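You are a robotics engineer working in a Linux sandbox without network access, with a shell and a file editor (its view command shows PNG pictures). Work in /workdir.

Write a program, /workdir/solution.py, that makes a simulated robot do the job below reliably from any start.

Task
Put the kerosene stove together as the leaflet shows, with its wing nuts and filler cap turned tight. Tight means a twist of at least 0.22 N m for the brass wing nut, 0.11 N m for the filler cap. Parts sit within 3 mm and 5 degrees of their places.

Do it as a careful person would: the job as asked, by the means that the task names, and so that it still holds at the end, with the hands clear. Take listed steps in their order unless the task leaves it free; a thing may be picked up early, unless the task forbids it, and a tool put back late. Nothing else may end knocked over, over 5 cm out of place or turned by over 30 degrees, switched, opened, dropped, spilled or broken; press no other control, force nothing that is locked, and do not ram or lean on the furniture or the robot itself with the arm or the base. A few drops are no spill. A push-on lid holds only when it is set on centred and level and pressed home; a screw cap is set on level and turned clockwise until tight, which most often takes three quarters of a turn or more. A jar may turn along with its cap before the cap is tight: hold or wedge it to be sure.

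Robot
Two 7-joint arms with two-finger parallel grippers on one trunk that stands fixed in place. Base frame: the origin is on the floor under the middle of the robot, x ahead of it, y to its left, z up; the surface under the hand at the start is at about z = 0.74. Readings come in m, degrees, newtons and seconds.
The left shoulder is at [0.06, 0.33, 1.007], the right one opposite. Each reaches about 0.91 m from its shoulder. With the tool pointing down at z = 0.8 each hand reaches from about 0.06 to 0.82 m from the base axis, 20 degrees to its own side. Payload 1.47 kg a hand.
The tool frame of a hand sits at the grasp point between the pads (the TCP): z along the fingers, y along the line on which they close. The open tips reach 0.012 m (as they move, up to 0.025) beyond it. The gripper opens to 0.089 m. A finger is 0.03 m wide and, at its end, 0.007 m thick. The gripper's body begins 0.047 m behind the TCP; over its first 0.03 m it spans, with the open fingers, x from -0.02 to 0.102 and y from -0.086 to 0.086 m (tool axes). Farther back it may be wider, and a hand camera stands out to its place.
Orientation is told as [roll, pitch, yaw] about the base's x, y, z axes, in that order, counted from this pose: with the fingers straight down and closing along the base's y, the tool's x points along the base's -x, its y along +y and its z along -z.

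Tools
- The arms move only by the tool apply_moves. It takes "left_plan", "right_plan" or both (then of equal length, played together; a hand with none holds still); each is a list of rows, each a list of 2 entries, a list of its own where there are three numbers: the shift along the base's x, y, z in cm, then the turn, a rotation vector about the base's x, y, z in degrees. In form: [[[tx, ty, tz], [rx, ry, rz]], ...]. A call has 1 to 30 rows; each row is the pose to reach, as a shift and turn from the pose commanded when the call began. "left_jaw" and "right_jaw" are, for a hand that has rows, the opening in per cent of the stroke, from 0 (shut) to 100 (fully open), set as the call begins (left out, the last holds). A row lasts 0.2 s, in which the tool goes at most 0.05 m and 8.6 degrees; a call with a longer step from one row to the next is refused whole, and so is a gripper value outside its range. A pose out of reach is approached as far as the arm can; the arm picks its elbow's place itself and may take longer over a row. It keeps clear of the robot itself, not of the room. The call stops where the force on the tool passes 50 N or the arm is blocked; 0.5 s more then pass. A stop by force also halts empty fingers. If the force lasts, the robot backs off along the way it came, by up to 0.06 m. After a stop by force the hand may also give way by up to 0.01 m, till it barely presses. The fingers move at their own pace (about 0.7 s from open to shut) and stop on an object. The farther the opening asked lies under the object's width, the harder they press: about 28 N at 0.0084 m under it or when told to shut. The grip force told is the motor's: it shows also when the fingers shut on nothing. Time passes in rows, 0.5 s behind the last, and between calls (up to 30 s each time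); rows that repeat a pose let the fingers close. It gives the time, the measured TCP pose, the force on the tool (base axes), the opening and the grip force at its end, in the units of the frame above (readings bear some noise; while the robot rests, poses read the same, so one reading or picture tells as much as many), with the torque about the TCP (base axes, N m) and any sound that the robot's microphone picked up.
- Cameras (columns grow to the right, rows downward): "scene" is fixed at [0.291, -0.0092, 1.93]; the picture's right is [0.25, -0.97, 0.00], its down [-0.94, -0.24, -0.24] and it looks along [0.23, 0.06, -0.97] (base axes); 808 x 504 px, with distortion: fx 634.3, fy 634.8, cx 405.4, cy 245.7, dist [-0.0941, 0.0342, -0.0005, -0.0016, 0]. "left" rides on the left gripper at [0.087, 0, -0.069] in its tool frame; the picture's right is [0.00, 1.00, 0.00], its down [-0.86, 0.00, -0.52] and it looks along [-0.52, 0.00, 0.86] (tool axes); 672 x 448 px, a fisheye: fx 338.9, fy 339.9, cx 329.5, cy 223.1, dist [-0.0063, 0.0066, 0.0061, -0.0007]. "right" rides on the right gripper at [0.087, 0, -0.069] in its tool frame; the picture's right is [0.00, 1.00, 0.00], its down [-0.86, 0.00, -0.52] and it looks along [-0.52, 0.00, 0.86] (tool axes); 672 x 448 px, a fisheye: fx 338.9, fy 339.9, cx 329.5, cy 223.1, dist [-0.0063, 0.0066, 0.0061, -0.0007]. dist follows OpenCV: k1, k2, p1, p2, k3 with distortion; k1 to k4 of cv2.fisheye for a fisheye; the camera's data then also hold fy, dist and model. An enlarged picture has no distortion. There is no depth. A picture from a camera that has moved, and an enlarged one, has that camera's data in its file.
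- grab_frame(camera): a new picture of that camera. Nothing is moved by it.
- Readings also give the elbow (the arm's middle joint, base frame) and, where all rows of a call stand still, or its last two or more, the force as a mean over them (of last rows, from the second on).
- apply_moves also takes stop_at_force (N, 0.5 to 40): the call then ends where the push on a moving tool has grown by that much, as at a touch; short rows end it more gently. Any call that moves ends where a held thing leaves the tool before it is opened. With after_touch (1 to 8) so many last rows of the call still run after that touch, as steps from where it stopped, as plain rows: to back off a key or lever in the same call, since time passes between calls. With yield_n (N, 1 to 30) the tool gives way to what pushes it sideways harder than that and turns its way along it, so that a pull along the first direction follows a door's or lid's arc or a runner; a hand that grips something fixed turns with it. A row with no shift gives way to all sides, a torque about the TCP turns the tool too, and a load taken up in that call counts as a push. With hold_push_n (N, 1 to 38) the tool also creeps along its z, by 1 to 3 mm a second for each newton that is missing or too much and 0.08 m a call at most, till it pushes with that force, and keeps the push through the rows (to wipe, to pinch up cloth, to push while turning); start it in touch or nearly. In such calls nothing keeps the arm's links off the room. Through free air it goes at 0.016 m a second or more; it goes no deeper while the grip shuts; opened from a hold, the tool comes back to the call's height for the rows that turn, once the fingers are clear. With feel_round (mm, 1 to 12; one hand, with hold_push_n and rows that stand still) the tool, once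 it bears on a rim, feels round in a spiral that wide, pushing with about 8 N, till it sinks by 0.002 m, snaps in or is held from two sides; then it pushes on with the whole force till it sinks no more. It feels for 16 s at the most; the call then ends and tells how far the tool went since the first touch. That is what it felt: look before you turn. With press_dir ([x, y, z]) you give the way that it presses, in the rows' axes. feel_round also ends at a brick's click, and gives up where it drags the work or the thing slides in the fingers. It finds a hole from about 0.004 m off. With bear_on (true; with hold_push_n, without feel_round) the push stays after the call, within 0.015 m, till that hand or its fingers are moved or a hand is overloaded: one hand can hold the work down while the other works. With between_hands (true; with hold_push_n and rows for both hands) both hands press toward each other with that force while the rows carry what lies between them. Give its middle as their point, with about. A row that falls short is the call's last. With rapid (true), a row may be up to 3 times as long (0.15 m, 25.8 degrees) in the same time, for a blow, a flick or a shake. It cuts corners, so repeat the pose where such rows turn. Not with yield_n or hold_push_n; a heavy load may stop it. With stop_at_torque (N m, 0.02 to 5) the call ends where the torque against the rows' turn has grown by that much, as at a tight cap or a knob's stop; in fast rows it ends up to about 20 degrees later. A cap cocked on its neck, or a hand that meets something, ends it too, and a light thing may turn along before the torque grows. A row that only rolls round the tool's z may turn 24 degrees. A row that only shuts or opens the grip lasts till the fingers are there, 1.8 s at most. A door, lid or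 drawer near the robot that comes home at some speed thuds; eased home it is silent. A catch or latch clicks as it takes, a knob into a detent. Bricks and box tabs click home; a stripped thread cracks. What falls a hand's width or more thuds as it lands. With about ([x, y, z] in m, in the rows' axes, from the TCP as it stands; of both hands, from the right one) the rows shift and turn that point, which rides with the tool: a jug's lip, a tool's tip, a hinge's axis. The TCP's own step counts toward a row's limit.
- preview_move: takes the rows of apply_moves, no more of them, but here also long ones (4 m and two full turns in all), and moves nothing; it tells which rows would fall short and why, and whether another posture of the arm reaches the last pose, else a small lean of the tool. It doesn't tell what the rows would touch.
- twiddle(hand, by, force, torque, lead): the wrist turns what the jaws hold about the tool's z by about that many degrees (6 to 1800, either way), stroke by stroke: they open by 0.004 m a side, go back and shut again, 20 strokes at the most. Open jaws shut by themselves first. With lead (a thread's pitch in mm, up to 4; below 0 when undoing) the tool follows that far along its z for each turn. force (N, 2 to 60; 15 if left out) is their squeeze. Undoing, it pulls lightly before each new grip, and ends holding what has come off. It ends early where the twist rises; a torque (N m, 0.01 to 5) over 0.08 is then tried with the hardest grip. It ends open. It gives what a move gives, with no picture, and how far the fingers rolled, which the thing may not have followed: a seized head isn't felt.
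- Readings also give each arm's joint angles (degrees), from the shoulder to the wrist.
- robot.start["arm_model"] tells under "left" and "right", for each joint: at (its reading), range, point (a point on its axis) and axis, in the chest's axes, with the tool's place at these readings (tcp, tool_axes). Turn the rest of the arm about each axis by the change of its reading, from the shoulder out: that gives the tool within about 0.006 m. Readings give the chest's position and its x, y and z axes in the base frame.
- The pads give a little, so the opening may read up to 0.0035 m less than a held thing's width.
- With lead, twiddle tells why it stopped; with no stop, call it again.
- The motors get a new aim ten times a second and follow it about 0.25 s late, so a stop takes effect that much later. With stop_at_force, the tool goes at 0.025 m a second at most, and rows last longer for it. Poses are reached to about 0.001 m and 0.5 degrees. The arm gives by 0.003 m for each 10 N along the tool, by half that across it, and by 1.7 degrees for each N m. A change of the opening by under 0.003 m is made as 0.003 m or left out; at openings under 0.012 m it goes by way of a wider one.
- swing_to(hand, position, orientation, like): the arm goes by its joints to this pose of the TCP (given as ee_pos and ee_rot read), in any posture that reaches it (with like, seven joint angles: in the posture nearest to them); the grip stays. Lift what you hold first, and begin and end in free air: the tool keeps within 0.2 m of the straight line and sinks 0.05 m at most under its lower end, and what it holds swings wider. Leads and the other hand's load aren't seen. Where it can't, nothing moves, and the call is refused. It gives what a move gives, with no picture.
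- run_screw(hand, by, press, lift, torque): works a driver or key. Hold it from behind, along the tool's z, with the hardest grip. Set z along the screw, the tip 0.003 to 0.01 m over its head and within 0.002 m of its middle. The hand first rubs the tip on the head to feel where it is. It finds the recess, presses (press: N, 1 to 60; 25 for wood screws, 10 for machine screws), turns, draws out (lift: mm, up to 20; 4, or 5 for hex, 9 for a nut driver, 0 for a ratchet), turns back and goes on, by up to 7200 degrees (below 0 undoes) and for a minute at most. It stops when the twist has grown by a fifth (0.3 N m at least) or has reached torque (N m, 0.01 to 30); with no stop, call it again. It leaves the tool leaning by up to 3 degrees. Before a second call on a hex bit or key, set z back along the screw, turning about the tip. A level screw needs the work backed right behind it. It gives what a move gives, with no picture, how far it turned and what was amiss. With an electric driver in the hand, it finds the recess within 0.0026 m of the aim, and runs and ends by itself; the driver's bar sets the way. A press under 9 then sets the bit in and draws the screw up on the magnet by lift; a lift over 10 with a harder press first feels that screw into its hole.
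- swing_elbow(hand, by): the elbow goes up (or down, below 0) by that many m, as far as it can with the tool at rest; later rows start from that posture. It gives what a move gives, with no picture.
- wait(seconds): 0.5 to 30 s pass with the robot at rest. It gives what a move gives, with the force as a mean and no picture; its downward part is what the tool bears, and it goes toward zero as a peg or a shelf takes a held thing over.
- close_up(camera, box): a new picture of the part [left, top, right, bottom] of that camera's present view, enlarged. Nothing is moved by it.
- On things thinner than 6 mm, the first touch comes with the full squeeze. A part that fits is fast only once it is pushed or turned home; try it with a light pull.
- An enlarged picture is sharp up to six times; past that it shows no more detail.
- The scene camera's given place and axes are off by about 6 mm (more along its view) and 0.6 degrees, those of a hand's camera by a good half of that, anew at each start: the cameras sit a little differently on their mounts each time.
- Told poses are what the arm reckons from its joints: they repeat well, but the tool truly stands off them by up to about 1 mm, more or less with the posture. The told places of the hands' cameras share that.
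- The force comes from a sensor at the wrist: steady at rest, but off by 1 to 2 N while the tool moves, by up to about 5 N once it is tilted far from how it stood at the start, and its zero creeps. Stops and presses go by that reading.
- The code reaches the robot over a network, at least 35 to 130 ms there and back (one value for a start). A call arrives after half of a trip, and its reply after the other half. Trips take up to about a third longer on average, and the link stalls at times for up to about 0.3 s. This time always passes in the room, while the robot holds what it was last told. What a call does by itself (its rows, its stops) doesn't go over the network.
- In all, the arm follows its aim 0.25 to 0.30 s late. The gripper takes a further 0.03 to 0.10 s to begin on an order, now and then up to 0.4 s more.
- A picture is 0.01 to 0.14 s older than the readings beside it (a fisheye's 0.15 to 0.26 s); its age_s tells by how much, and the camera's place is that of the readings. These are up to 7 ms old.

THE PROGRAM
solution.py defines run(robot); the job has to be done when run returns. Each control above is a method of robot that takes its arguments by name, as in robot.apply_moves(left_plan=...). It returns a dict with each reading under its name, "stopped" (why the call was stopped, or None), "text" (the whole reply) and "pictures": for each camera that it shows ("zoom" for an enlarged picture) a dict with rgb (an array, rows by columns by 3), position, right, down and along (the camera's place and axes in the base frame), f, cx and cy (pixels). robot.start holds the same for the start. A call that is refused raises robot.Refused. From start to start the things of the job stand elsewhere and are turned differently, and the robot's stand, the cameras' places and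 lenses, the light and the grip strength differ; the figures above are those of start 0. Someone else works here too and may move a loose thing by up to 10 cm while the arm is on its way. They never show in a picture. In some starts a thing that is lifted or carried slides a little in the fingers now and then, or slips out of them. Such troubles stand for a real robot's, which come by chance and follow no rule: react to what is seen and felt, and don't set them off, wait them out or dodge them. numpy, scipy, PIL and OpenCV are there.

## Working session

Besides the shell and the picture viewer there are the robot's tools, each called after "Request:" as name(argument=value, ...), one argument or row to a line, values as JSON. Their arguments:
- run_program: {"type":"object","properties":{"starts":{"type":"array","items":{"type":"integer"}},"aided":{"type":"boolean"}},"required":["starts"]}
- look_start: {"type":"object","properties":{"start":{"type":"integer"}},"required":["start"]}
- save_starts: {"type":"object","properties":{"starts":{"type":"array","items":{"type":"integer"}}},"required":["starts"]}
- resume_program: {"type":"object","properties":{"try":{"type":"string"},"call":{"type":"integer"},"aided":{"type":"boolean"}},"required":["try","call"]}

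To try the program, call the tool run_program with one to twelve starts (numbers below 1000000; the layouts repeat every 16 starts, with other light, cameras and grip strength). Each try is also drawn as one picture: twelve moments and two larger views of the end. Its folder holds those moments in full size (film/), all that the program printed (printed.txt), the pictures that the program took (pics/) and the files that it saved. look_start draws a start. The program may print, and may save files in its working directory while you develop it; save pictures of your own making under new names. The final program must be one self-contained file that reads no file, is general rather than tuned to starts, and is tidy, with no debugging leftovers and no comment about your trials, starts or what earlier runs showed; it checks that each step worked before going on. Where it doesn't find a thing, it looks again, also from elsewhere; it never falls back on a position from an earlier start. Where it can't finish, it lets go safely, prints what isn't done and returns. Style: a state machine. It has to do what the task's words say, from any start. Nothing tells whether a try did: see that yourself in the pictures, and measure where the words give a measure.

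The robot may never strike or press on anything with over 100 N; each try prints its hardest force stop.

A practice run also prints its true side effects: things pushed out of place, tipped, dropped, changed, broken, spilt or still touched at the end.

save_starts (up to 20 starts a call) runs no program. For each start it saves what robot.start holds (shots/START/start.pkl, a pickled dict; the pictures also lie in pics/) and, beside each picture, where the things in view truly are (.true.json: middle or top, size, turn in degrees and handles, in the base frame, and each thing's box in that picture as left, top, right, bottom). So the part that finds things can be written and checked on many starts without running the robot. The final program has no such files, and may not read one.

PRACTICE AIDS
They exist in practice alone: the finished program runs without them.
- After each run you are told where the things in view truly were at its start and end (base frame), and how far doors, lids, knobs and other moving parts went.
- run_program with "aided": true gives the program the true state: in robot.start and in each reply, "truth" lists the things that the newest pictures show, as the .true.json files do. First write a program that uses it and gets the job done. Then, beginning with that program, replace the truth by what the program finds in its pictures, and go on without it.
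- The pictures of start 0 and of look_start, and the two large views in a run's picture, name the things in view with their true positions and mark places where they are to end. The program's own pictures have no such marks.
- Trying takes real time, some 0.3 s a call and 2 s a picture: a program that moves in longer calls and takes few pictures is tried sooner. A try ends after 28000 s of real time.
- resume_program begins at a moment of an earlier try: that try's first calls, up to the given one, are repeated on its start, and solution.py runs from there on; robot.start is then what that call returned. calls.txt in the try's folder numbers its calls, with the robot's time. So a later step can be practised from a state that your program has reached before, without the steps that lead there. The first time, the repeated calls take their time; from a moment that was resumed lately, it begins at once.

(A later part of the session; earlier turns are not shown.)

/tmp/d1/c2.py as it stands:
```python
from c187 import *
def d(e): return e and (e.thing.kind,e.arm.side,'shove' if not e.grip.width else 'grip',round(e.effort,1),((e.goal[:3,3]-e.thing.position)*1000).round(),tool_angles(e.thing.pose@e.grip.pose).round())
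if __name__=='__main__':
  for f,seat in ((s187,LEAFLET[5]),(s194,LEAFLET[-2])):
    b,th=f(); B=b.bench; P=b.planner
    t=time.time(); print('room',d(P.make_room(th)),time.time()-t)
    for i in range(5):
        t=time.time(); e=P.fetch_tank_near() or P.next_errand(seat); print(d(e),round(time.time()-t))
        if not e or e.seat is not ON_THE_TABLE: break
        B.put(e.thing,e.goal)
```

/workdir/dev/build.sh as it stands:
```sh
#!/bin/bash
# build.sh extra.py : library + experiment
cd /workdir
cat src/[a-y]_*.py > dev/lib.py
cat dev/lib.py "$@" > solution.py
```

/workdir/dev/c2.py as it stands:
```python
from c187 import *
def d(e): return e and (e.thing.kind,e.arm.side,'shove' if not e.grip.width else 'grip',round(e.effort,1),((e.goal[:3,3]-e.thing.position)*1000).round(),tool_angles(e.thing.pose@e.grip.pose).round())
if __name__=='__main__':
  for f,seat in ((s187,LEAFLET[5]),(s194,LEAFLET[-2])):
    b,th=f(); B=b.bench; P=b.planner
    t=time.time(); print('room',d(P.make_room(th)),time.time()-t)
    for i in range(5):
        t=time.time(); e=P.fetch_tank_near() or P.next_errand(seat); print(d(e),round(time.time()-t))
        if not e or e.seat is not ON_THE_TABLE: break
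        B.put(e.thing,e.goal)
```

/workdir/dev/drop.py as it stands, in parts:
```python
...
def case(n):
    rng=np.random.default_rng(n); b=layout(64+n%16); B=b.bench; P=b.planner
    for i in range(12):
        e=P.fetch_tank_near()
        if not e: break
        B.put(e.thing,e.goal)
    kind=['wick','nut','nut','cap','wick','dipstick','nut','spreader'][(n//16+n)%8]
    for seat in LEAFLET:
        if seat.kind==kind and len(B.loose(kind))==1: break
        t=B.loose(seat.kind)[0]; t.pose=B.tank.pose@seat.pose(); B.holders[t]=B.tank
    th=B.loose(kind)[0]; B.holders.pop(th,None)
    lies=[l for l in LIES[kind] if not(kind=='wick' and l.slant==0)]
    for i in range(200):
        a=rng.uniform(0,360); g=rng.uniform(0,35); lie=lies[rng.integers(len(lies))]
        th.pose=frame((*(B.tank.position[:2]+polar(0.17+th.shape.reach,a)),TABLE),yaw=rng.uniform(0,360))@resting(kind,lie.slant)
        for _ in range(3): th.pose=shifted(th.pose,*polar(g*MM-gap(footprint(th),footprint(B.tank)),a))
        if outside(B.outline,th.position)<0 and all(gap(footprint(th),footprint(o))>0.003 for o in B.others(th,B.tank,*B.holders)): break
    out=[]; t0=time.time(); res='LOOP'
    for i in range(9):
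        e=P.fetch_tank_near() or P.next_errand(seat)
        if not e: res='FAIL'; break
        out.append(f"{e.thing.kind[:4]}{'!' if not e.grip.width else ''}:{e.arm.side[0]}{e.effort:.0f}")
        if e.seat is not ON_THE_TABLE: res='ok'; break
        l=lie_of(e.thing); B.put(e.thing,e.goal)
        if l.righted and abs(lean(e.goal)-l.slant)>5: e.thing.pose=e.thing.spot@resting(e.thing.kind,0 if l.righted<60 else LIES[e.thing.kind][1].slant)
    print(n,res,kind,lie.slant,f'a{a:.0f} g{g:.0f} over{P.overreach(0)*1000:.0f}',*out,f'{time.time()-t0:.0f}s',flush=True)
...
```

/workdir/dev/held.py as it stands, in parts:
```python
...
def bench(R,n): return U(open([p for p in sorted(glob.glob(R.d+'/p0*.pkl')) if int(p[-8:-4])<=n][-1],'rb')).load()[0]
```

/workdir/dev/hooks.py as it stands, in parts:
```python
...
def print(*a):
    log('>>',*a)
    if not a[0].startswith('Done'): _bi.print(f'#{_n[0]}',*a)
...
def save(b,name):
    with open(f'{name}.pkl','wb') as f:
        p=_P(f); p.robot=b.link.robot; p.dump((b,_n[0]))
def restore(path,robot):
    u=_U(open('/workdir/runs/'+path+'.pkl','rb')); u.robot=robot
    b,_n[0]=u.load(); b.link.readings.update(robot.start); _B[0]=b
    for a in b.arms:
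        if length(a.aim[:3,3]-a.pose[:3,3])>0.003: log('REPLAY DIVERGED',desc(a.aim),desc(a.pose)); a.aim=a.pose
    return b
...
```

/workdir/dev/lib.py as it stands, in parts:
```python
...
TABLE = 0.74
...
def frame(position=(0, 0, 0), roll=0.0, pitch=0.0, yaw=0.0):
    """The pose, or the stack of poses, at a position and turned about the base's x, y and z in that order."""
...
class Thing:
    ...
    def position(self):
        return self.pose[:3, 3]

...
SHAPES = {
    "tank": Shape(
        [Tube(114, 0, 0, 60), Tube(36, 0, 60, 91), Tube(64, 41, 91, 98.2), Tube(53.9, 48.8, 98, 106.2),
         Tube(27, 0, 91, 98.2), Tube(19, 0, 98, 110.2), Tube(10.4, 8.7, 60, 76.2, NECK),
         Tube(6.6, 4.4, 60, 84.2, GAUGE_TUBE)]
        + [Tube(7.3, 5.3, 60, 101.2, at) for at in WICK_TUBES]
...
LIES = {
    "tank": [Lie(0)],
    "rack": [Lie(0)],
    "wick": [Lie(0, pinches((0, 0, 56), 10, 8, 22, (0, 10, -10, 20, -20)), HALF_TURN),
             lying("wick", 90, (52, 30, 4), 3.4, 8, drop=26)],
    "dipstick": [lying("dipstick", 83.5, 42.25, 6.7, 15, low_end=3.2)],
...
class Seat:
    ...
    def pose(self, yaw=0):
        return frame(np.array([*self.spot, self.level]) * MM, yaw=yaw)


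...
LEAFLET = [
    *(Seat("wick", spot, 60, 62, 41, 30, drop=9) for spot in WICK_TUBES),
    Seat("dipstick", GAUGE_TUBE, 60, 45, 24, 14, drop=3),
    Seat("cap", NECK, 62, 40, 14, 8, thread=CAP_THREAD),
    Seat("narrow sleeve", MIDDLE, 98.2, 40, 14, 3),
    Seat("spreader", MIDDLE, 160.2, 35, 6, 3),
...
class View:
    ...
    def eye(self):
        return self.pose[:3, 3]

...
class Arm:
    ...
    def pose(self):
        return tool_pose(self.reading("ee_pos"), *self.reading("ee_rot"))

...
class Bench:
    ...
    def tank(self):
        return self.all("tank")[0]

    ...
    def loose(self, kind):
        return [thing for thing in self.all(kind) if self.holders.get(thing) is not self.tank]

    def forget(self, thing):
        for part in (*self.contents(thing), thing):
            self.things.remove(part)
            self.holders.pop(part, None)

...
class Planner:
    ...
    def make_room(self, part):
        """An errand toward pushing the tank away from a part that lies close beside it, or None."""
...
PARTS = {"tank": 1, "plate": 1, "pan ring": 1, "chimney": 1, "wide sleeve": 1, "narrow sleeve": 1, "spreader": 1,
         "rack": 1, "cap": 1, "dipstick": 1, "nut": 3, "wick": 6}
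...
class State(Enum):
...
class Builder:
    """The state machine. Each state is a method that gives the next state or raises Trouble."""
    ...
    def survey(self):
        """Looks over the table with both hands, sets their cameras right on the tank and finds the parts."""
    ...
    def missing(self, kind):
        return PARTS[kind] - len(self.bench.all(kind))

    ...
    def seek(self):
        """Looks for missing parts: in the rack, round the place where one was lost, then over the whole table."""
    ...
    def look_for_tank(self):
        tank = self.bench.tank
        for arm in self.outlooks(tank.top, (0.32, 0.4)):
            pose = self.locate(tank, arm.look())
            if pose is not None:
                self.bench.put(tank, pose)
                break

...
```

Request:
resume_program(
  try="071_start190",
  call=1,
)

```text
start 190: the program crashed; ended at 1 s after 0 calls; force stops 0; side effects: none; picture: runs/073_start190/film.png
truly, at the start (base frame, m): stove tank middle [0.653, 0.205, 0.845], turned -92.0 degrees; stove wick middle [0.411, 0.544, 0.778], turned -93.0 degrees; stove wick middle [0.41, 0.512, 0.778], turned -93.0 degrees; stove wick middle [0.408, 0.48, 0.778], turned -93.0 degrees; stove wick middle [0.406, 0.448, 0.778], turned -93.0 degrees; stove wick middle [0.405, 0.416, 0.778], turned -93.0 degrees; stove wick middle [0.403, 0.384, 0.778], turned -93.0 degrees; fuel dipstick middle [0.387, 0.653, 0.746], turned -76.0 degrees; narrow flame sleeve middle [0.557, -0.304, 0.774], turned -111.0 degrees; flame spreader middle [0.669, -0.262, 0.754], turned 165.0 degrees; wide flame sleeve middle [0.48, -0.134, 0.779], turned 87.0 degrees; stove chimney middle [0.434, 0.031, 0.782], turned -94.0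 degrees; stove top plate middle [0.606, 0.599, 0.746], turned 174.0 degrees; pan ring middle [0.651, -0.027, 0.76], turned -93.0 degrees; brass wing nut middle [0.697, 0.364, 0.749], turned 173.0 degrees; brass wing nut middle [0.451, 0.18, 0.749], turned 140.0 degrees
truly, at the end (base frame, m): stove tank middle [0.653, 0.205, 0.845], turned -92.0 degrees; stove wick middle [0.411, 0.544, 0.778], turned -93.0 degrees; stove wick middle [0.41, 0.512, 0.778], turned -93.0 degrees; stove wick middle [0.408, 0.48, 0.778], turned -93.0 degrees; stove wick middle [0.406, 0.448, 0.778], turned -93.0 degrees; stove wick middle [0.405, 0.416, 0.778], turned -93.0 degrees; stove wick middle [0.403, 0.384, 0.778], turned -93.0 degrees; fuel dipstick middle [0.387, 0.653, 0.746], turned -76.0 degrees; narrow flame sleeve middle [0.557, -0.304, 0.774], turned -111.0 degrees; flame spreader middle [0.669, -0.262, 0.754], turned 165.0 degrees; wide flame sleeve middle [0.48, -0.134, 0.779], turned 87.0 degrees; stove chimney middle [0.434, 0.031, 0.782], turned -94.0 degrees; stove top plate middle [0.606, 0.599, 0.746], turned 174.0 degrees; pan ring middle [0.651, -0.027, 0.76], turned -93.0 degrees; brass wing nut middle [0.697, 0.364, 0.749], turned 173.0 degrees; brass wing nut middle [0.451, 0.18, 0.749], turned 140.0 degrees
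Traceback (most recent call last):
  File "solution.py", line 2742, in run
    b=Builder(robot); _B[0]=b; b.survey(); save(b,'surveyed')
  File "solution.py", line 2015, in __init__
    self.arms = [Arm(self.link, side) for side in ("left", "right")]
                 ~~~^^^^^^^^^^^^^^^^^
  File "solution.py", line 1246, in __init__
    self.lens = View(link.readings["pictures"][side], None, self.mount, None)
                     ~~~~~~~~~~~~~~~~~~~~~~~~~^^^^^^
KeyError: 'left'
```

Request:
resume_program(
  try="071_start194",
  call=1,
)

```text
start 194: the program crashed; ended at 1 s after 0 calls; force stops 0; side effects: none; picture: runs/074_start194/film.png
truly, at the start (base frame, m): stove tank middle [0.638, 0.077, 0.845], turned 178.0 degrees; stove wick middle [0.441, 0.343, 0.778], turned -89.0 degrees; stove wick middle [0.441, 0.311, 0.778], turned -89.0 degrees; stove wick middle [0.442, 0.279, 0.778], turned -89.0 degrees; stove wick middle [0.443, 0.247, 0.778], turned -89.0 degrees; stove wick middle [0.443, 0.215, 0.778], turned -89.0 degrees; stove wick middle [0.444, 0.183, 0.778], turned -89.0 degrees; fuel dipstick middle [0.36, 0.344, 0.745], turned 79.0 degrees; narrow flame sleeve middle [0.561, -0.472, 0.774], turned 175.0 degrees; flame spreader middle [0.66, -0.419, 0.754], turned 173.0 degrees; wide flame sleeve middle [0.469, -0.335, 0.779], turned 19.0 degrees; stove chimney middle [0.42, -0.188, 0.782], turned 166.0 degrees; stove top plate middle [0.71, 0.405, 0.746], turned -116.0 degrees; pan ring middle [0.651, -0.25, 0.76], turned 6.0 degrees; brass wing nut middle [0.409, 0.017, 0.749], turned 39.0 degrees; brass wing nut middle [0.483, 0.007, 0.749], turned -67.0 degrees
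truly, at the end (base frame, m): stove tank middle [0.638, 0.077, 0.845], turned 178.0 degrees; stove wick middle [0.441, 0.343, 0.778], turned -89.0 degrees; stove wick middle [0.441, 0.311, 0.778], turned -89.0 degrees; stove wick middle [0.442, 0.279, 0.778], turned -89.0 degrees; stove wick middle [0.443, 0.247, 0.778], turned -89.0 degrees; stove wick middle [0.443, 0.215, 0.778], turned -89.0 degrees; stove wick middle [0.444, 0.183, 0.778], turned -89.0 degrees; fuel dipstick middle [0.36, 0.344, 0.745], turned 79.0 degrees; narrow flame sleeve middle [0.561, -0.472, 0.774], turned 175.0 degrees; flame spreader middle [0.66, -0.419, 0.754], turned 173.0 degrees; wide flame sleeve middle [0.469, -0.335, 0.779], turned 19.0 degrees; stove chimney middle [0.42, -0.188, 0.782], turned 166.0 degrees; stove top plate middle [0.71, 0.405, 0.746], turned -116.0 degrees; pan ring middle [0.651, -0.25, 0.76], turned 6.0 degrees; brass wing nut middle [0.409, 0.017, 0.749], turned 39.0 degrees; brass wing nut middle [0.483, 0.007, 0.749], turned -67.0 degrees
Traceback (most recent call last):
  File "solution.py", line 2742, in run
    b=Builder(robot); _B[0]=b; b.survey(); save(b,'surveyed')
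  File "solution.py", line 2015, in __init__
    self.arms = [Arm(self.link, side) for side in ("left", "right")]
                 ~~~^^^^^^^^^^^^^^^^^
  File "solution.py", line 1246, in __init__
    self.lens = View(link.readings["pictures"][side], None, self.mount, None)
                     ~~~~~~~~~~~~~~~~~~~~~~~~~^^^^^^
KeyError: 'left'
```

```bash
cd /workdir/dev && cat > exp_survey.py <<'E'

def run(robot):
    robot.start['pictures']={s:robot.grab_frame(camera=s)['pictures'][s] for s in ('left','right')}
    b=Builder(robot); _B[0]=b; b.survey(); save(b,'surveyed')
E
./build.sh dev/hooks.py dev/exp_survey.py
```

```text
(no output)
```

Request:
resume_program(
  try="071_start187",
  call=1,
)

```text
start 187: the program ran to its end; ended at 101 s after 47 calls; force stops 0; side effects: none; picture: runs/075_start187/film.png
truly, at the start (base frame, m): stove tank middle [0.714, 0.162, 0.845], turned -89.0 degrees; stove wick middle [0.561, 0.54, 0.778], turned -94.0 degrees; stove wick middle [0.559, 0.508, 0.778], turned -94.0 degrees; stove wick middle [0.557, 0.476, 0.778], turned -94.0 degrees; stove wick middle [0.554, 0.444, 0.778], turned -94.0 degrees; stove wick middle [0.552, 0.413, 0.778], turned -94.0 degrees; stove wick middle [0.55, 0.381, 0.778], turned -94.0 degrees; fuel dipstick middle [0.513, 0.387, 0.746], turned -9.0 degrees; narrow flame sleeve middle [0.635, -0.354, 0.774], turned -13.0 degrees; flame spreader middle [0.773, -0.327, 0.754], turned -127.0 degrees; wide flame sleeve middle [0.589, -0.206, 0.779], turned -80.0 degrees; stove chimney middle [0.619, -0.06, 0.782], turned -93.0 degrees; stove top plate middle [0.755, 0.42, 0.746], turned -90.0 degrees; pan ring middle [0.814, -0.156, 0.76], turned -93.0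 degrees; brass wing nut middle [0.682, 0.583, 0.749], turned -80.0 degrees; brass wing nut middle [0.559, 0.249, 0.749], turned 36.0 degrees
truly, at the end (base frame, m): stove tank middle [0.714, 0.162, 0.845], turned -89.0 degrees; stove wick middle [0.561, 0.54, 0.778], turned -94.0 degrees; stove wick middle [0.559, 0.508, 0.778], turned -94.0 degrees; stove wick middle [0.557, 0.476, 0.778], turned -94.0 degrees; stove wick middle [0.554, 0.444, 0.778], turned -94.0 degrees; stove wick middle [0.552, 0.413, 0.778], turned -94.0 degrees; stove wick middle [0.55, 0.381, 0.778], turned -94.0 degrees; fuel dipstick middle [0.513, 0.387, 0.746], turned -9.0 degrees; narrow flame sleeve middle [0.635, -0.354, 0.774], turned -13.0 degrees; flame spreader middle [0.773, -0.327, 0.754], turned -127.0 degrees; wide flame sleeve middle [0.589, -0.206, 0.779], turned -80.0 degrees; stove chimney middle [0.619, -0.06, 0.782], turned -93.0 degrees; stove top plate middle [0.755, 0.42, 0.746], turned -90.0 degrees; pan ring middle [0.814, -0.156, 0.76], turned -93.0 degrees; brass wing nut middle [0.682, 0.583, 0.749], turned -80.0 degrees; brass wing nut middle [0.559, 0.249, 0.749], turned 36.0 degrees
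```

Request:
resume_program(
  try="071_start190",
  call=1,
)

```text
start 190: the program ran to its end; ended at 96 s after 47 calls; force stops 0; side effects: none; picture: runs/076_start190/film.png
truly, at the start (base frame, m): stove tank middle [0.653, 0.205, 0.845], turned -92.0 degrees; stove wick middle [0.411, 0.544, 0.778], turned -93.0 degrees; stove wick middle [0.41, 0.512, 0.778], turned -93.0 degrees; stove wick middle [0.408, 0.48, 0.778], turned -93.0 degrees; stove wick middle [0.406, 0.448, 0.778], turned -93.0 degrees; stove wick middle [0.405, 0.416, 0.778], turned -93.0 degrees; stove wick middle [0.403, 0.384, 0.778], turned -93.0 degrees; fuel dipstick middle [0.387, 0.653, 0.746], turned -76.0 degrees; narrow flame sleeve middle [0.557, -0.304, 0.774], turned -111.0 degrees; flame spreader middle [0.669, -0.262, 0.754], turned 165.0 degrees; wide flame sleeve middle [0.48, -0.134, 0.779], turned 87.0 degrees; stove chimney middle [0.434, 0.031, 0.782], turned -94.0 degrees; stove top plate middle [0.606, 0.599, 0.746], turned 174.0 degrees; pan ring middle [0.651, -0.027, 0.76], turned -93.0 degrees; brass wing nut middle [0.697, 0.364, 0.749], turned 173.0 degrees; brass wing nut middle [0.451, 0.18, 0.749], turned 140.0 degrees
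truly, at the end (base frame, m): stove tank middle [0.653, 0.205, 0.845], turned -92.0 degrees; stove wick middle [0.411, 0.544, 0.778], turned -93.0 degrees; stove wick middle [0.41, 0.512, 0.778], turned -93.0 degrees; stove wick middle [0.408, 0.48, 0.778], turned -93.0 degrees; stove wick middle [0.406, 0.448, 0.778], turned -93.0 degrees; stove wick middle [0.405, 0.416, 0.778], turned -93.0 degrees; stove wick middle [0.403, 0.384, 0.778], turned -93.0 degrees; fuel dipstick middle [0.387, 0.653, 0.746], turned -76.0 degrees; narrow flame sleeve middle [0.557, -0.304, 0.774], turned -111.0 degrees; flame spreader middle [0.669, -0.262, 0.754], turned 165.0 degrees; wide flame sleeve middle [0.48, -0.134, 0.779], turned 87.0 degrees; stove chimney middle [0.434, 0.031, 0.782], turned -94.0 degrees; stove top plate middle [0.606, 0.599, 0.746], turned 174.0 degrees; pan ring middle [0.651, -0.027, 0.76], turned -93.0 degrees; brass wing nut middle [0.697, 0.364, 0.749], turned 173.0 degrees; brass wing nut middle [0.451, 0.18, 0.749], turned 140.0 degrees
```

Request:
resume_program(
  try="071_start194",
  call=1,
)

```text
start 194: the program ran to its end; ended at 100 s after 47 calls; force stops 0; side effects: none; picture: runs/077_start194/film.png
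truly, at the start (base frame, m): stove tank middle [0.638, 0.077, 0.845], turned 178.0 degrees; stove wick middle [0.441, 0.343, 0.778], turned -89.0 degrees; stove wick middle [0.441, 0.311, 0.778], turned -89.0 degrees; stove wick middle [0.442, 0.279, 0.778], turned -89.0 degrees; stove wick middle [0.443, 0.247, 0.778], turned -89.0 degrees; stove wick middle [0.443, 0.215, 0.778], turned -89.0 degrees; stove wick middle [0.444, 0.183, 0.778], turned -89.0 degrees; fuel dipstick middle [0.36, 0.344, 0.745], turned 79.0 degrees; narrow flame sleeve middle [0.561, -0.472, 0.774], turned 175.0 degrees; flame spreader middle [0.66, -0.419, 0.754], turned 173.0 degrees; wide flame sleeve middle [0.469, -0.335, 0.779], turned 19.0 degrees; stove chimney middle [0.42, -0.188, 0.782], turned 166.0 degrees; stove top plate middle [0.71, 0.405, 0.746], turned -116.0 degrees; pan ring middle [0.651, -0.25, 0.76], turned 6.0 degrees; brass wing nut middle [0.409, 0.017, 0.749], turned 39.0 degrees; brass wing nut middle [0.483, 0.007, 0.749], turned -67.0 degrees
truly, at the end (base frame, m): stove tank middle [0.638, 0.077, 0.845], turned 178.0 degrees; stove wick middle [0.441, 0.343, 0.778], turned -89.0 degrees; stove wick middle [0.441, 0.311, 0.778], turned -89.0 degrees; stove wick middle [0.442, 0.279, 0.778], turned -89.0 degrees; stove wick middle [0.443, 0.247, 0.778], turned -89.0 degrees; stove wick middle [0.443, 0.215, 0.778], turned -89.0 degrees; stove wick middle [0.444, 0.183, 0.778], turned -89.0 degrees; fuel dipstick middle [0.36, 0.344, 0.745], turned 79.0 degrees; narrow flame sleeve middle [0.561, -0.472, 0.774], turned 175.0 degrees; flame spreader middle [0.66, -0.419, 0.754], turned 173.0 degrees; wide flame sleeve middle [0.469, -0.335, 0.779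], turned 19.0 degrees; stove chimney middle [0.42, -0.188, 0.782], turned 166.0 degrees; stove top plate middle [0.71, 0.405, 0.746], turned -116.0 degrees; pan ring middle [0.651, -0.25, 0.76], turned 6.0 degrees; brass wing nut middle [0.409, 0.017, 0.749], turned 39.0 degrees; brass wing nut middle [0.483, 0.007, 0.749], turned -67.0 degrees
```

```bash
cat /tmp/d1/out.txt; ls /workdir/runs | tail -3
```

```text
0 ok wick 90 a229 g9 over-51 wick:l11 wick:l12 35s
1 ok nut 0 a184 g33 over-111 nut:r4 4s
2 ok nut 94 a94 g10 over5 tank!:l0 nut:l10 nut:l1 5s
3 ok cap 0 a31 g8 over-10 cap:l1 1s
4 ok wick 90 a340 g18 over-54 wick:l5 wick:r12 5s
5 ok dipstick 83.5 a290 g28 over-74 dips:r10 dips:r10 10s
Traceback (most recent call last):
  File "/tmp/d1/drop.py", line 31, in <module>
    for n in map(int,sys.argv[1:]): case(n)
                                    ~~~~^^^
  File "/tmp/d1/drop.py", line 13, in case
    t=B.loose(seat.kind)[0]; t.pose=B.tank.pose@seat.pose(); B.holders[t]=B.tank
      ~~~~~~~~~~~~~~~~~~^^^
IndexError: list index out of range
075_start187
076_start190
077_start194
```

```bash
cd /workdir/dev && python3 - <<'E'
s=open('drop.py').read()
s=s.replace("    for seat in LEAFLET:\n","    for k in PARTS: B.things+=[T(k,0.3,-0.55+0.05*i,0,LIES[k][0].slant) for i in range(b.missing(k))]\n    for seat in LEAFLET:\n")
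open('drop.py','w').write(s)
E
cp drop.py /tmp/d1/ && (cd /tmp/d1 && OMP_NUM_THREADS=1 OPENBLAS_NUM_THREADS=1 nohup python3 drop.py $(seq 6 63) > out.txt 2>&1 &) 
cat > exp_late.py <<'E'

def staged(robot,path,tank,done,lost,forget=()):
    b=restore(path+'/surveyed',robot); B=b.bench; t=B.tank
    for a in b.arms: a.aim=a.pose
    if tank: t.pose=frame((*tank[:2],t.position[2]),yaw=tank[2])
    for _ in range(done):
        seat=b.seats.pop(0)
        if not B.loose(seat.kind): B.things.append(Thing(seat.kind,SHAPES[seat.kind],np.eye(4)))
        p=B.loose(seat.kind)[0]; p.pose=t.pose@seat.pose(); B.holders[p]=t
    k=b.seats[0].kind
    for kind in (k,*forget):
        for p in B.loose(kind): B.forget(p)
    b.lost=Thing(k,SHAPES[k],frame((*lost,TABLE)))
    b.look_for_tank()
    return b
def go(b,state,until=0):
    while state is not State.END:
        if state is State.PLAN and len(b.seats)<=until: state=State.FINISH
        try: state=getattr(b,state.value)()
        except Trouble as t:
            print(f'Setback: {t}.'); b.setbacks+=1
            if state in (State.FETCH,State.PICK,State.SLIDE,State.SHOVE,State.AIM,State.INSERT): b.planner.failures.append(b.errand)
            state=State.RECOVER if b.setbacks<5 else State.FINISH
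def run(robot):
    T=robot.start['time']
    if T<700: go(staged(robot,'075_start187',(.609,.171,-90),5,(.65,.3),('nut','cap')),State.SEEK,11)
    elif T>2000: go(staged(robot,'076_start190',(.62,.2,-92),15,(.45,0.0)),State.SEEK)
    else:
        b=staged(robot,'077_start194',(.619,.107,-173),15,(.47,.05)); b.seek()
        if FORCE: b.errand=b.planner.make_room(b.bench.loose('nut')[0]); go(b,State.SHOVE)
        else: go(b,State.PLAN)
FORCE=False
E
./build.sh dev/hooks.py dev/exp_late.py
```

```text
(no output)
```

Request:
resume_program(
  try="071_start187",
  call=254,
)

```text
start 187: the program ran to its end; ended at 970 s after 136 calls; force stops 0; side effects: none; picture: runs/078_start187/film.png
truly, at the start (base frame, m): stove tank middle [0.714, 0.162, 0.845], turned -89.0 degrees; stove wick middle [0.561, 0.54, 0.778], turned -94.0 degrees; stove wick middle [0.559, 0.508, 0.778], turned -94.0 degrees; stove wick middle [0.557, 0.476, 0.778], turned -94.0 degrees; stove wick middle [0.554, 0.444, 0.778], turned -94.0 degrees; stove wick middle [0.552, 0.413, 0.778], turned -94.0 degrees; stove wick middle [0.55, 0.381, 0.778], turned -94.0 degrees; fuel dipstick middle [0.513, 0.387, 0.746], turned -9.0 degrees; narrow flame sleeve middle [0.635, -0.354, 0.774], turned -13.0 degrees; flame spreader middle [0.773, -0.327, 0.754], turned -127.0 degrees; wide flame sleeve middle [0.589, -0.206, 0.779], turned -80.0 degrees; stove chimney middle [0.619, -0.06, 0.782], turned -93.0 degrees; stove top plate middle [0.755, 0.42, 0.746], turned -90.0 degrees; pan ring middle [0.814, -0.156, 0.76], turned -93.0 degrees; brass wing nut middle [0.682, 0.583, 0.749], turned -80.0 degrees; brass wing nut middle [0.559, 0.249, 0.749], turned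 36.0 degrees
truly, at the end (base frame, m): stove tank middle [0.605, 0.163, 0.845], turned -90.0 degrees; stove wick middle [0.606, 0.13, 0.83], turned -82.0 degrees; stove wick middle [0.635, 0.147, 0.83], turned 180.0 degrees; stove wick middle [0.576, 0.146, 0.83], turned 17.0 degrees; stove wick middle [0.635, 0.18, 0.83], turned -150.0 degrees; stove wick middle [0.605, 0.197, 0.83], turned -91.0 degrees; stove wick middle [0.576, 0.18, 0.83], turned 150.0 degrees; fuel dipstick middle [0.513, 0.387, 0.746], turned -9.0 degrees; narrow flame sleeve middle [0.635, -0.354, 0.774], turned -13.0 degrees; flame spreader middle [0.773, -0.327, 0.754], turned -127.0 degrees; wide flame sleeve middle [0.589, -0.206, 0.779], turned -80.0 degrees; stove chimney middle [0.619, -0.06, 0.782], turned -93.0 degrees; stove top plate middle [0.755, 0.42, 0.746], turned -90.0 degrees; pan ring middle [0.814, -0.156, 0.76], turned -93.0 degrees; brass wing nut middle [0.682, 0.583, 0.749], turned -80.0 degrees; brass wing nut middle [0.678, -0.204, 0.749], turned 150.0 degrees
#122 Setback: no hand can bring the wick to its place.
#147 Setback: the tank wouldn't slide (it fell short).
#181 Not done: dipstick, cap, narrow sleeve, spreader, wide sleeve, chimney, plate, nut, nut, nut, pan ring.
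```

Request:
resume_program(
  try="071_start190",
  call=1105,
)

```text
start 190: the program ran to its end; ended at 3028 s after 168 calls; force stops 0; side effects: none; picture: runs/079_start190/film.png
truly, at the start (base frame, m): stove tank middle [0.653, 0.205, 0.845], turned -92.0 degrees; stove wick middle [0.411, 0.544, 0.778], turned -93.0 degrees; stove wick middle [0.41, 0.512, 0.778], turned -93.0 degrees; stove wick middle [0.408, 0.48, 0.778], turned -93.0 degrees; stove wick middle [0.406, 0.448, 0.778], turned -93.0 degrees; stove wick middle [0.405, 0.416, 0.778], turned -93.0 degrees; stove wick middle [0.403, 0.384, 0.778], turned -93.0 degrees; fuel dipstick middle [0.387, 0.653, 0.746], turned -76.0 degrees; narrow flame sleeve middle [0.557, -0.304, 0.774], turned -111.0 degrees; flame spreader middle [0.669, -0.262, 0.754], turned 165.0 degrees; wide flame sleeve middle [0.48, -0.134, 0.779], turned 87.0 degrees; stove chimney middle [0.434, 0.031, 0.782], turned -94.0 degrees; stove top plate middle [0.606, 0.599, 0.746], turned 174.0 degrees; pan ring middle [0.651, -0.027, 0.76], turned -93.0 degrees; brass wing nut middle [0.697, 0.364, 0.749], turned 173.0 degrees; brass wing nut middle [0.451, 0.18, 0.749], turned 140.0 degrees
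truly, at the end (base frame, m): 
#122 Setback: no hand can bring the nut to its place.
#140 Setback: the nut didn't come up with the hand.
#175 Setback: no hand can bring the nut to its place.
#193 Setback: no hand can bring the nut to its place.
#212 Setback: no hand can bring the nut to its place.
#213 Not done: nut, pan ring.
```

```bash
grep -c " ok " /tmp/d1/out.txt; grep -v " ok " /tmp/d1/out.txt; grep -c "tank!" /tmp/d1/out.txt; cd /workdir; grep -A14 "== shove" runs/078_start187/log.txt | cut -c1-140
```

```text
50
6 FAIL nut 180 a194 g12 over5 tank!:l0 tank!:l0 638s
10 FAIL nut 180 a344 g7 over-64 tank!:r3 9s
16 FAIL nut 180 a204 g15 over-16 tank!:l2 563s
24 FAIL nut 180 a119 g14 over-11 tank!:r1 381s
35 FAIL dipstick 83.5 a341 g3 over-10 13s
51 FAIL nut 94 a339 g11 over-21 tank!:r2 15s
62 FAIL nut 180 a219 g26 over7 tank!:l0 540s
63 FAIL nut 180 a202 g35 over-9 tank!:l0 514s
27
== shove wick real 855
#141 t866 l6 jaw=0 P660.9,316.6,898.6 R0.2,-15.0,-110.2 F-0.4,0.5,0.1 T-0.07,-0.05,0.00 w0.0/23  | q 11,35,-21,81,26,74,54
#142 t871 l19 force=4 P661.4,316.7,804.1 R0.2,-15.0,-110.2 F-0.2,0.5,-0.1 T-0.08,-0.03,0.00 w0.0/22  | q 11,42,-19,86,30,64,50
#143 t873 l8 force=35 P649.9,289.7,805.3 R0.1,-14.1,-109.5 F2.2,11.2,0.3 T0.10,-0.10,-0.08 w0.0/23  | q 14,39,-19,91,29,60,53
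#144 t874 l2  P655.0,297.4,804.4 R0.0,-15.1,-110.0 F0.1,0.6,-0.3 T-0.11,0.02,-0.01 w0.0/23  | q 12,41,-18,88,29,62,52
#145 t876 l6  P654.5,297.5,899.2 R0.0,-15.0,-110.0 F0.1,0.6,-0.2 T-0.10,0.02,0.00 w0.0/23  | q 13,34,-20,83,26,73,56
#146 t881 l21 jaw=100 P623.2,144.5,1169.4 R0.1,15.1,160.0 F-0.3,0.4,-0.1 T-0.06,-0.05,-0.02 w88.8/0  | q 23,14,-6,70,2,80,-3
  fit look_for_tank tank M(0.35,474) d-0.6,-0.3,-0.0 r-0.0,-0.0,1.1 s-0.1
  search_stove look_for_tank tank M(0.72,970) d4.2,12.2,-0.3 r0.0,-0.0,0.9 s0.1
>> Setback: the tank wouldn't slide (it fell short).
== recover wick real 884
#148 t885 l1 jaw=100 P623.3,144.6,1169.2 R0.1,15.0,160.1 F-0.2,0.4,0.0 T-0.06,-0.04,-0.02 w88.8/0  | q 23,14,-6,70,2,80,-3
== plan wick real 887
  errand wick left RELAY [628.6,556.3,743.9 | 90.0,90.0,0.0] 8.9 0,-0,-108 -> 0,-0,180 cpu 24
== fetch wick real 911
```

```bash
cd /workdir; grep -E "^==|errand|>>|find_lie" runs/078_start187/log.txt | cut -c1-150 | head -24; echo; grep -E "^==|errand|>>|find_lie|jaw=0 " runs/079_start190/log.txt | cut -c1-150 | head -34; grep -h -A1 "== slide" runs/06[0-6]*/log.txt | grep "force=25" | cut -c1-125 | sort -t F -k2 | awk 'NR%6==0' | head -5
```

```text
== seek wick real 500
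  find_lie confirm cap M(0.52,97) d-10.3,-10.4,23.5 r-27.7,11.8,5.9 s0.0
  find_lie confirm nut M(0.68,221) d-0.2,0.5,0.0 r-0.0,0.0,-0.4 s-1.4
  find_lie confirm nut M(0.43,84) d6.0,3.1,10.5 r114.2,-36.9,3.6 s-0.7
  find_lie confirm nut M(0.33,88) d5.6,-2.6,-0.0 r0.0,-0.0,11.2 s1.5
  find_lie confirm nut M(0.63,131) d5.7,-14.7,9.1 r-53.9,-147.1,-87.2 s1.4
  find_lie confirm wick M(0.53,45) d-0.7,1.9,0.0 r0.0,0.0,-0.2 s-0.0
  find_lie confirm wick M(0.75,24) d-7.2,-9.9,-2.4 r-24.0,2.2,0.6 s-0.0
  find_lie confirm wick M(0.31,27) d-4.9,-49.9,0.0 r0.0,0.0,179.6 s0.0
  find_lie confirm cap M(0.63,121) d-0.8,-0.8,0.1 r0.0,0.0,-0.0 s-0.5
  find_lie confirm nut M(0.54,174) d-1.9,1.1,-0.0 r-0.0,-0.0,1.5 s0.5
== plan wick real 778
>> Setback: no hand can bring the wick to its place.
== recover wick real 785
== seek wick real 795
  find_lie confirm wick M(0.81,102) d-20.7,4.2,3.9 r14.2,89.2,-14.2 s-0.1
== plan wick real 845
== shove wick real 855
>> Setback: the tank wouldn't slide (it fell short).
== recover wick real 884
== plan wick real 887
  errand wick left RELAY [628.6,556.3,743.9 | 90.0,90.0,0.0] 8.9 0,-0,-108 -> 0,-0,180 cpu 24
== fetch wick real 911
== pick wick real 936

== seek nut real 2918
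  find_lie confirm nut M(0.56,145) d1.0,-3.6,17.0 r-173.6,-47.7,-0.0 s0.1
  find_lie confirm nut M(0.45,119) d-2.4,5.5,17.0 r-87.2,157.5,0.0 s0.3
  find_lie confirm nut M(0.28,75) d-0.8,-1.4,17.0 r-115.8,137.8,0.0 s-2.6
  find_lie confirm nut M(0.24,68) d-4.1,-3.4,-0.0 r-0.0,-0.0,25.8 s-0.5
  find_lie confirm nut M(0.00,0) d0.0,0.0,0.0 r0.0,0.0,0.0 s0.0
  find_lie confirm nut M(0.62,165) d1.0,1.3,17.0 r47.1,-173.7,0.0 s1.1
  find_lie confirm nut M(0.89,232) d-1.0,1.0,1.2 r-0.1,0.1,0.8 s-0.4
== plan nut real 3101
>> Setback: no hand can bring the nut to its place.
== recover nut real 3102
== seek nut real 3107
  find_lie confirm nut M(0.76,181) d-0.0,-0.4,1.6 r-0.2,0.8,0.5 s-1.3
== plan nut real 3137
  errand nut left seat 8.5 -1,-0,-83 -> 0,0,43 cpu 0
== fetch nut real 3138
== pick nut real 3154
#139 t2815 l1 jaw=0 P573.4,298.4,969.6 R-0.9,-0.1,-82.5 F-2.5,-1.3,0.1 T0.22,0.03,0.02 w5.6/28  | q 8,9,-5,105,1,66,100
>> Setback: the nut didn't come up with the hand.
== recover nut real 3175
== seek nut real 3179
  find_lie confirm nut M(0.11,29) d-1.8,-1.6,17.0 r-20.6,178.8,-0.0 s-0.1
  find_lie confirm nut M(0.31,93) d-1.8,-7.7,-0.0 r0.0,-0.0,9.3 s0.8
  find_lie confirm nut M(0.20,26) d0.8,-0.3,-0.0 r0.0,-0.0,4.8 s-0.0
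  find_lie confirm nut M(0.45,127) d-6.6,8.6,7.6 r45.2,82.5,-4.8 s1.4
  find_lie confirm nut M(0.71,173) d-4.3,-0.6,-0.1 r0.0,-0.0,0.2 s-0.3
== plan nut real 3284
>> Setback: no hand can bring the nut to its place.
== recover nut real 3286
== seek nut real 3289
  find_lie confirm nut M(0.06,17) d-14.1,9.3,7.6 r77.8,52.9,-6.7 s-0.0
  find_lie confirm nut M(0.61,167) d-2.3,-0.1,0.1 r0.0,0.0,17.9 s-0.7
== plan nut real 3340
>> Setback: no hand can bring the nut to its place.
#239 t569 l29 force=25 P594.5,538.8,801.9 R-7.2,-4.2,-109.7 F0.5,0.7,0.9 T-0.05,-0.04,0.14 w4.7/27  | q -9,38,-15,92,9,60,44
#156 t406 l3 force=25 P506.3,152.6,829.0 R-0.3,-0.6,32.0 F7.6,0.0,-0.3 T0.04,-0.14,0.11 w22.9/28  | q 33,13,-12,126,4,41,-129
```

```bash
cd /workdir; grep -n -A7 "^def overlaps" src/*.py | cut -c1-160; grep -n -A16 "^def find_near" src/c_vision.py; grep -n -A14 "^def best_place" src/c_vision.py;  grep -n "^SEEN\|^PLAIN\|, CLEAR =" src/*.py; grep -n -A16 "^class View" src/c_vision.py; grep -n -A22 "def visible_edges" src/c_vision.py; head -c 500 runs/071_start190/pics/1147_zoom.json; ls runs/079_start190/*confirm* | head -8; python3 - <<'E'
import cv2,glob,numpy as np
fs=sorted(glob.glob('runs/079_start190/*confirm*'))[:8]
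cv2.imwrite('v/c190.png',np.vstack([np.hstack([cv2.resize(cv2.imread(f),(336,224),interpolation=cv2.INTER_AREA) for f in fs[i:i+4]]) for i in (0,4)]))
E
```

```text
src/a_geometry.py:326:def overlaps(thing, others):
src/a_geometry.py-327-    """Whether the thing reaches into one of the others, or is one of them seen twice."""
src/a_geometry.py-328-    return any(other.distance(thing.skin).min() < -4 * MM
src/a_geometry.py-329-               or (other.kind == thing.kind and length(other.middle - thing.middle) < 8 * MM) for other in others)
src/a_geometry.py-330-
src/a_geometry.py-331-
src/a_geometry.py-332-def hidden(points, eyes, blockers):
src/a_geometry.py-333-    """Whether one of the blockers stands between each point and its eye."""
399:def find_near(thing, views, others):
400-    """The pose of a thing that rests within some millimetres of where it is thought to be."""
401-    pose, match = fit_at_rest(thing, views, others)
402-    settled, better = settle(thing.at(pose), views, others)
403-    spun = thing.kind == "tank" and length(step_between(pose, settled)[1]) > 45
404-    return (settled, better) if better.share > match.share + 0.03 and not spun else (pose, match)
405-
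406-
407-def find_exactly(thing, view, others):
408-    """The pose of an upright thing whose place is known within a few millimetres, and whose turn is known well."""
409-    spread = (2 * MM, 2 * MM, 0.1 * MM, 0.03, 0.03, 0.1)
410-    pose, match = fit(thing, [view], others, spread)
411-    if match.share < CLEAR + 0.1:
412-        starts = [shifted(thing.pose, *polar(2.2 * MM, heading)) for heading in range(0, 360, 60)]
413-        other, better = best_fit(thing, starts, [view], others, spread)
414-        if better.share > match.share + 0.1:
415-            return other, better
178:def best_place(thing, views, others, yaws=(0,), steps=0, grain=1.3 * MM, about=None):
179-    """The thing, turned about its spot and shifted by up to steps grains, where its edges lie on the most contrast."""
180-    about = thing.spot if about is None else about
181-    shifts = frame(grain * np.array(list(itertools.product(*[range(-steps, steps + 1)] * 2, [0]))))
182-    best = -np.inf, thing
183-    for pose in about @ frame(yaw=np.array(yaws)) @ inverse(about) @ thing.pose:
184-        poses, scores = shifts @ pose, np.zeros(len(shifts))
185-        for view in views:
186-            edges = view.visible_edges(thing.at(pose), others)
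187-            if len(edges):
188-                scores += view.contrast(poses, edges[::1 + len(edges) * len(poses) * len(yaws) // 500000], grain)
189-        placed = thing.at(poses[np.argmax(scores)])
190-        if scores.max() > max(best[0], 0) and (thing.standing or not overlaps(placed, others)):
191-            best = scores.max(), placed
192-    return best[1]
src/c_vision.py:145:SEEN, PLAIN, CLEAR = 0.4, 0.55, 0.7
5:class View:
6-    """A picture, with the pose of its camera and of the hand that carries it."""
7-
8-    def __init__(self, picture, hand, mount, white):
9-        axes = np.array([picture["right"], picture["down"], picture["along"]]).T
10-        self.told = frame(picture["position"])
11-        self.told[:3, :3] = Rotation.from_matrix(axes).as_matrix()
12-        self.pose = self.told @ mount
13-        self.hand, self.white = hand, white
14-        self.focal = np.array([picture["f"], picture.get("fy", picture["f"])])
15-        self.centre = np.array([picture["cx"], picture["cy"]])
16-        self.fisheye = np.array(picture["dist"]) if picture.get("model") == "fisheye" else None
17-        self.rgb = picture["rgb"]
18-        self.size = np.array(self.rgb.shape[1::-1])
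19-        self.tones = cv2.GaussianBlur(np.sqrt(self.rgb.astype(np.float32) / 255), (0, 0), 0.8)
20-
21-    @property
63:    def visible_edges(self, thing, others):
64-        """The thing's edge points and tangents, in its own frame, that nothing hides from this camera."""
65-        eye = carry(inverse(thing.pose), self.eye[None])[0]
66-        edges = np.vstack([thing.shape.edges] + [flank.outline(eye) for flank in thing.shape.flanks])
67-        points = carry(thing.pose, edges[:, :3])
68-        return edges[self.inside(self.project(points)) & ~hidden(points, self.eye, (thing, self.hand, *others))]
69-
70-    def contrast(self, poses, edges, grain):
71-        """For each of the poses, how much more the picture changes across the edges than along them."""
72-        pixels = self.project(carry(poses, edges[:, :3]))
73-        along = unit(self.project(carry(poses, edges[:, :3] + 0.1 * MM * edges[:, 3:])) - pixels)
74-        reach = max(1.2, 0.6 * grain * self.focal[0] / length(poses[0, :3, 3] - self.eye))
75-        across, lengthwise = (length(self.sample(self.tones, pixels + way) - self.sample(self.tones, pixels - way))
76-                              for way in (reach * along[..., ::-1] * (1, -1), reach * along))
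77-        excess = np.minimum(across, 0.25) - np.minimum(lengthwise, 0.25)
78-        return (self.sample(self.open_field, pixels) * excess).mean(1)
79-
80-    def trace(self, placed, edges, reach):
81-        """Looks across each edge point, up to reach to either side, for the picture's own edge."""
82-        seen = carry(placed, edges[:, :3])
83-        pixels = self.pixels(seen)
84-        along = unit(self.pixels(carry(placed, edges[:, :3] + 0.1 * MM * edges[:, 3:])) - pixels)
85-        normals = along[:, ::-1] * (1, -1)
{"position": [0.4336, 0.0402, 1.0094], "right": [0.8653, -0.5014, 0.0002], "down": [-0.5013, -0.8651, 0.0205], "along": [-0.0102, -0.0178, -0.9998], "f": 2218.4, "cx": 369.5, "cy": 339.8, "age_s": 0.159}runs/079_start190/o0067_confirm_nut.jpg
runs/079_start190/o0074_confirm_nut.jpg
runs/079_start190/o0078_confirm_nut.jpg
runs/079_start190/o0084_confirm_nut.jpg
runs/079_start190/o0088_confirm_nut.jpg
runs/079_start190/o0118_confirm_nut.jpg
runs/079_start190/o0122_confirm_nut.jpg
runs/079_start190/o0133_confirm_nut.jpg
```

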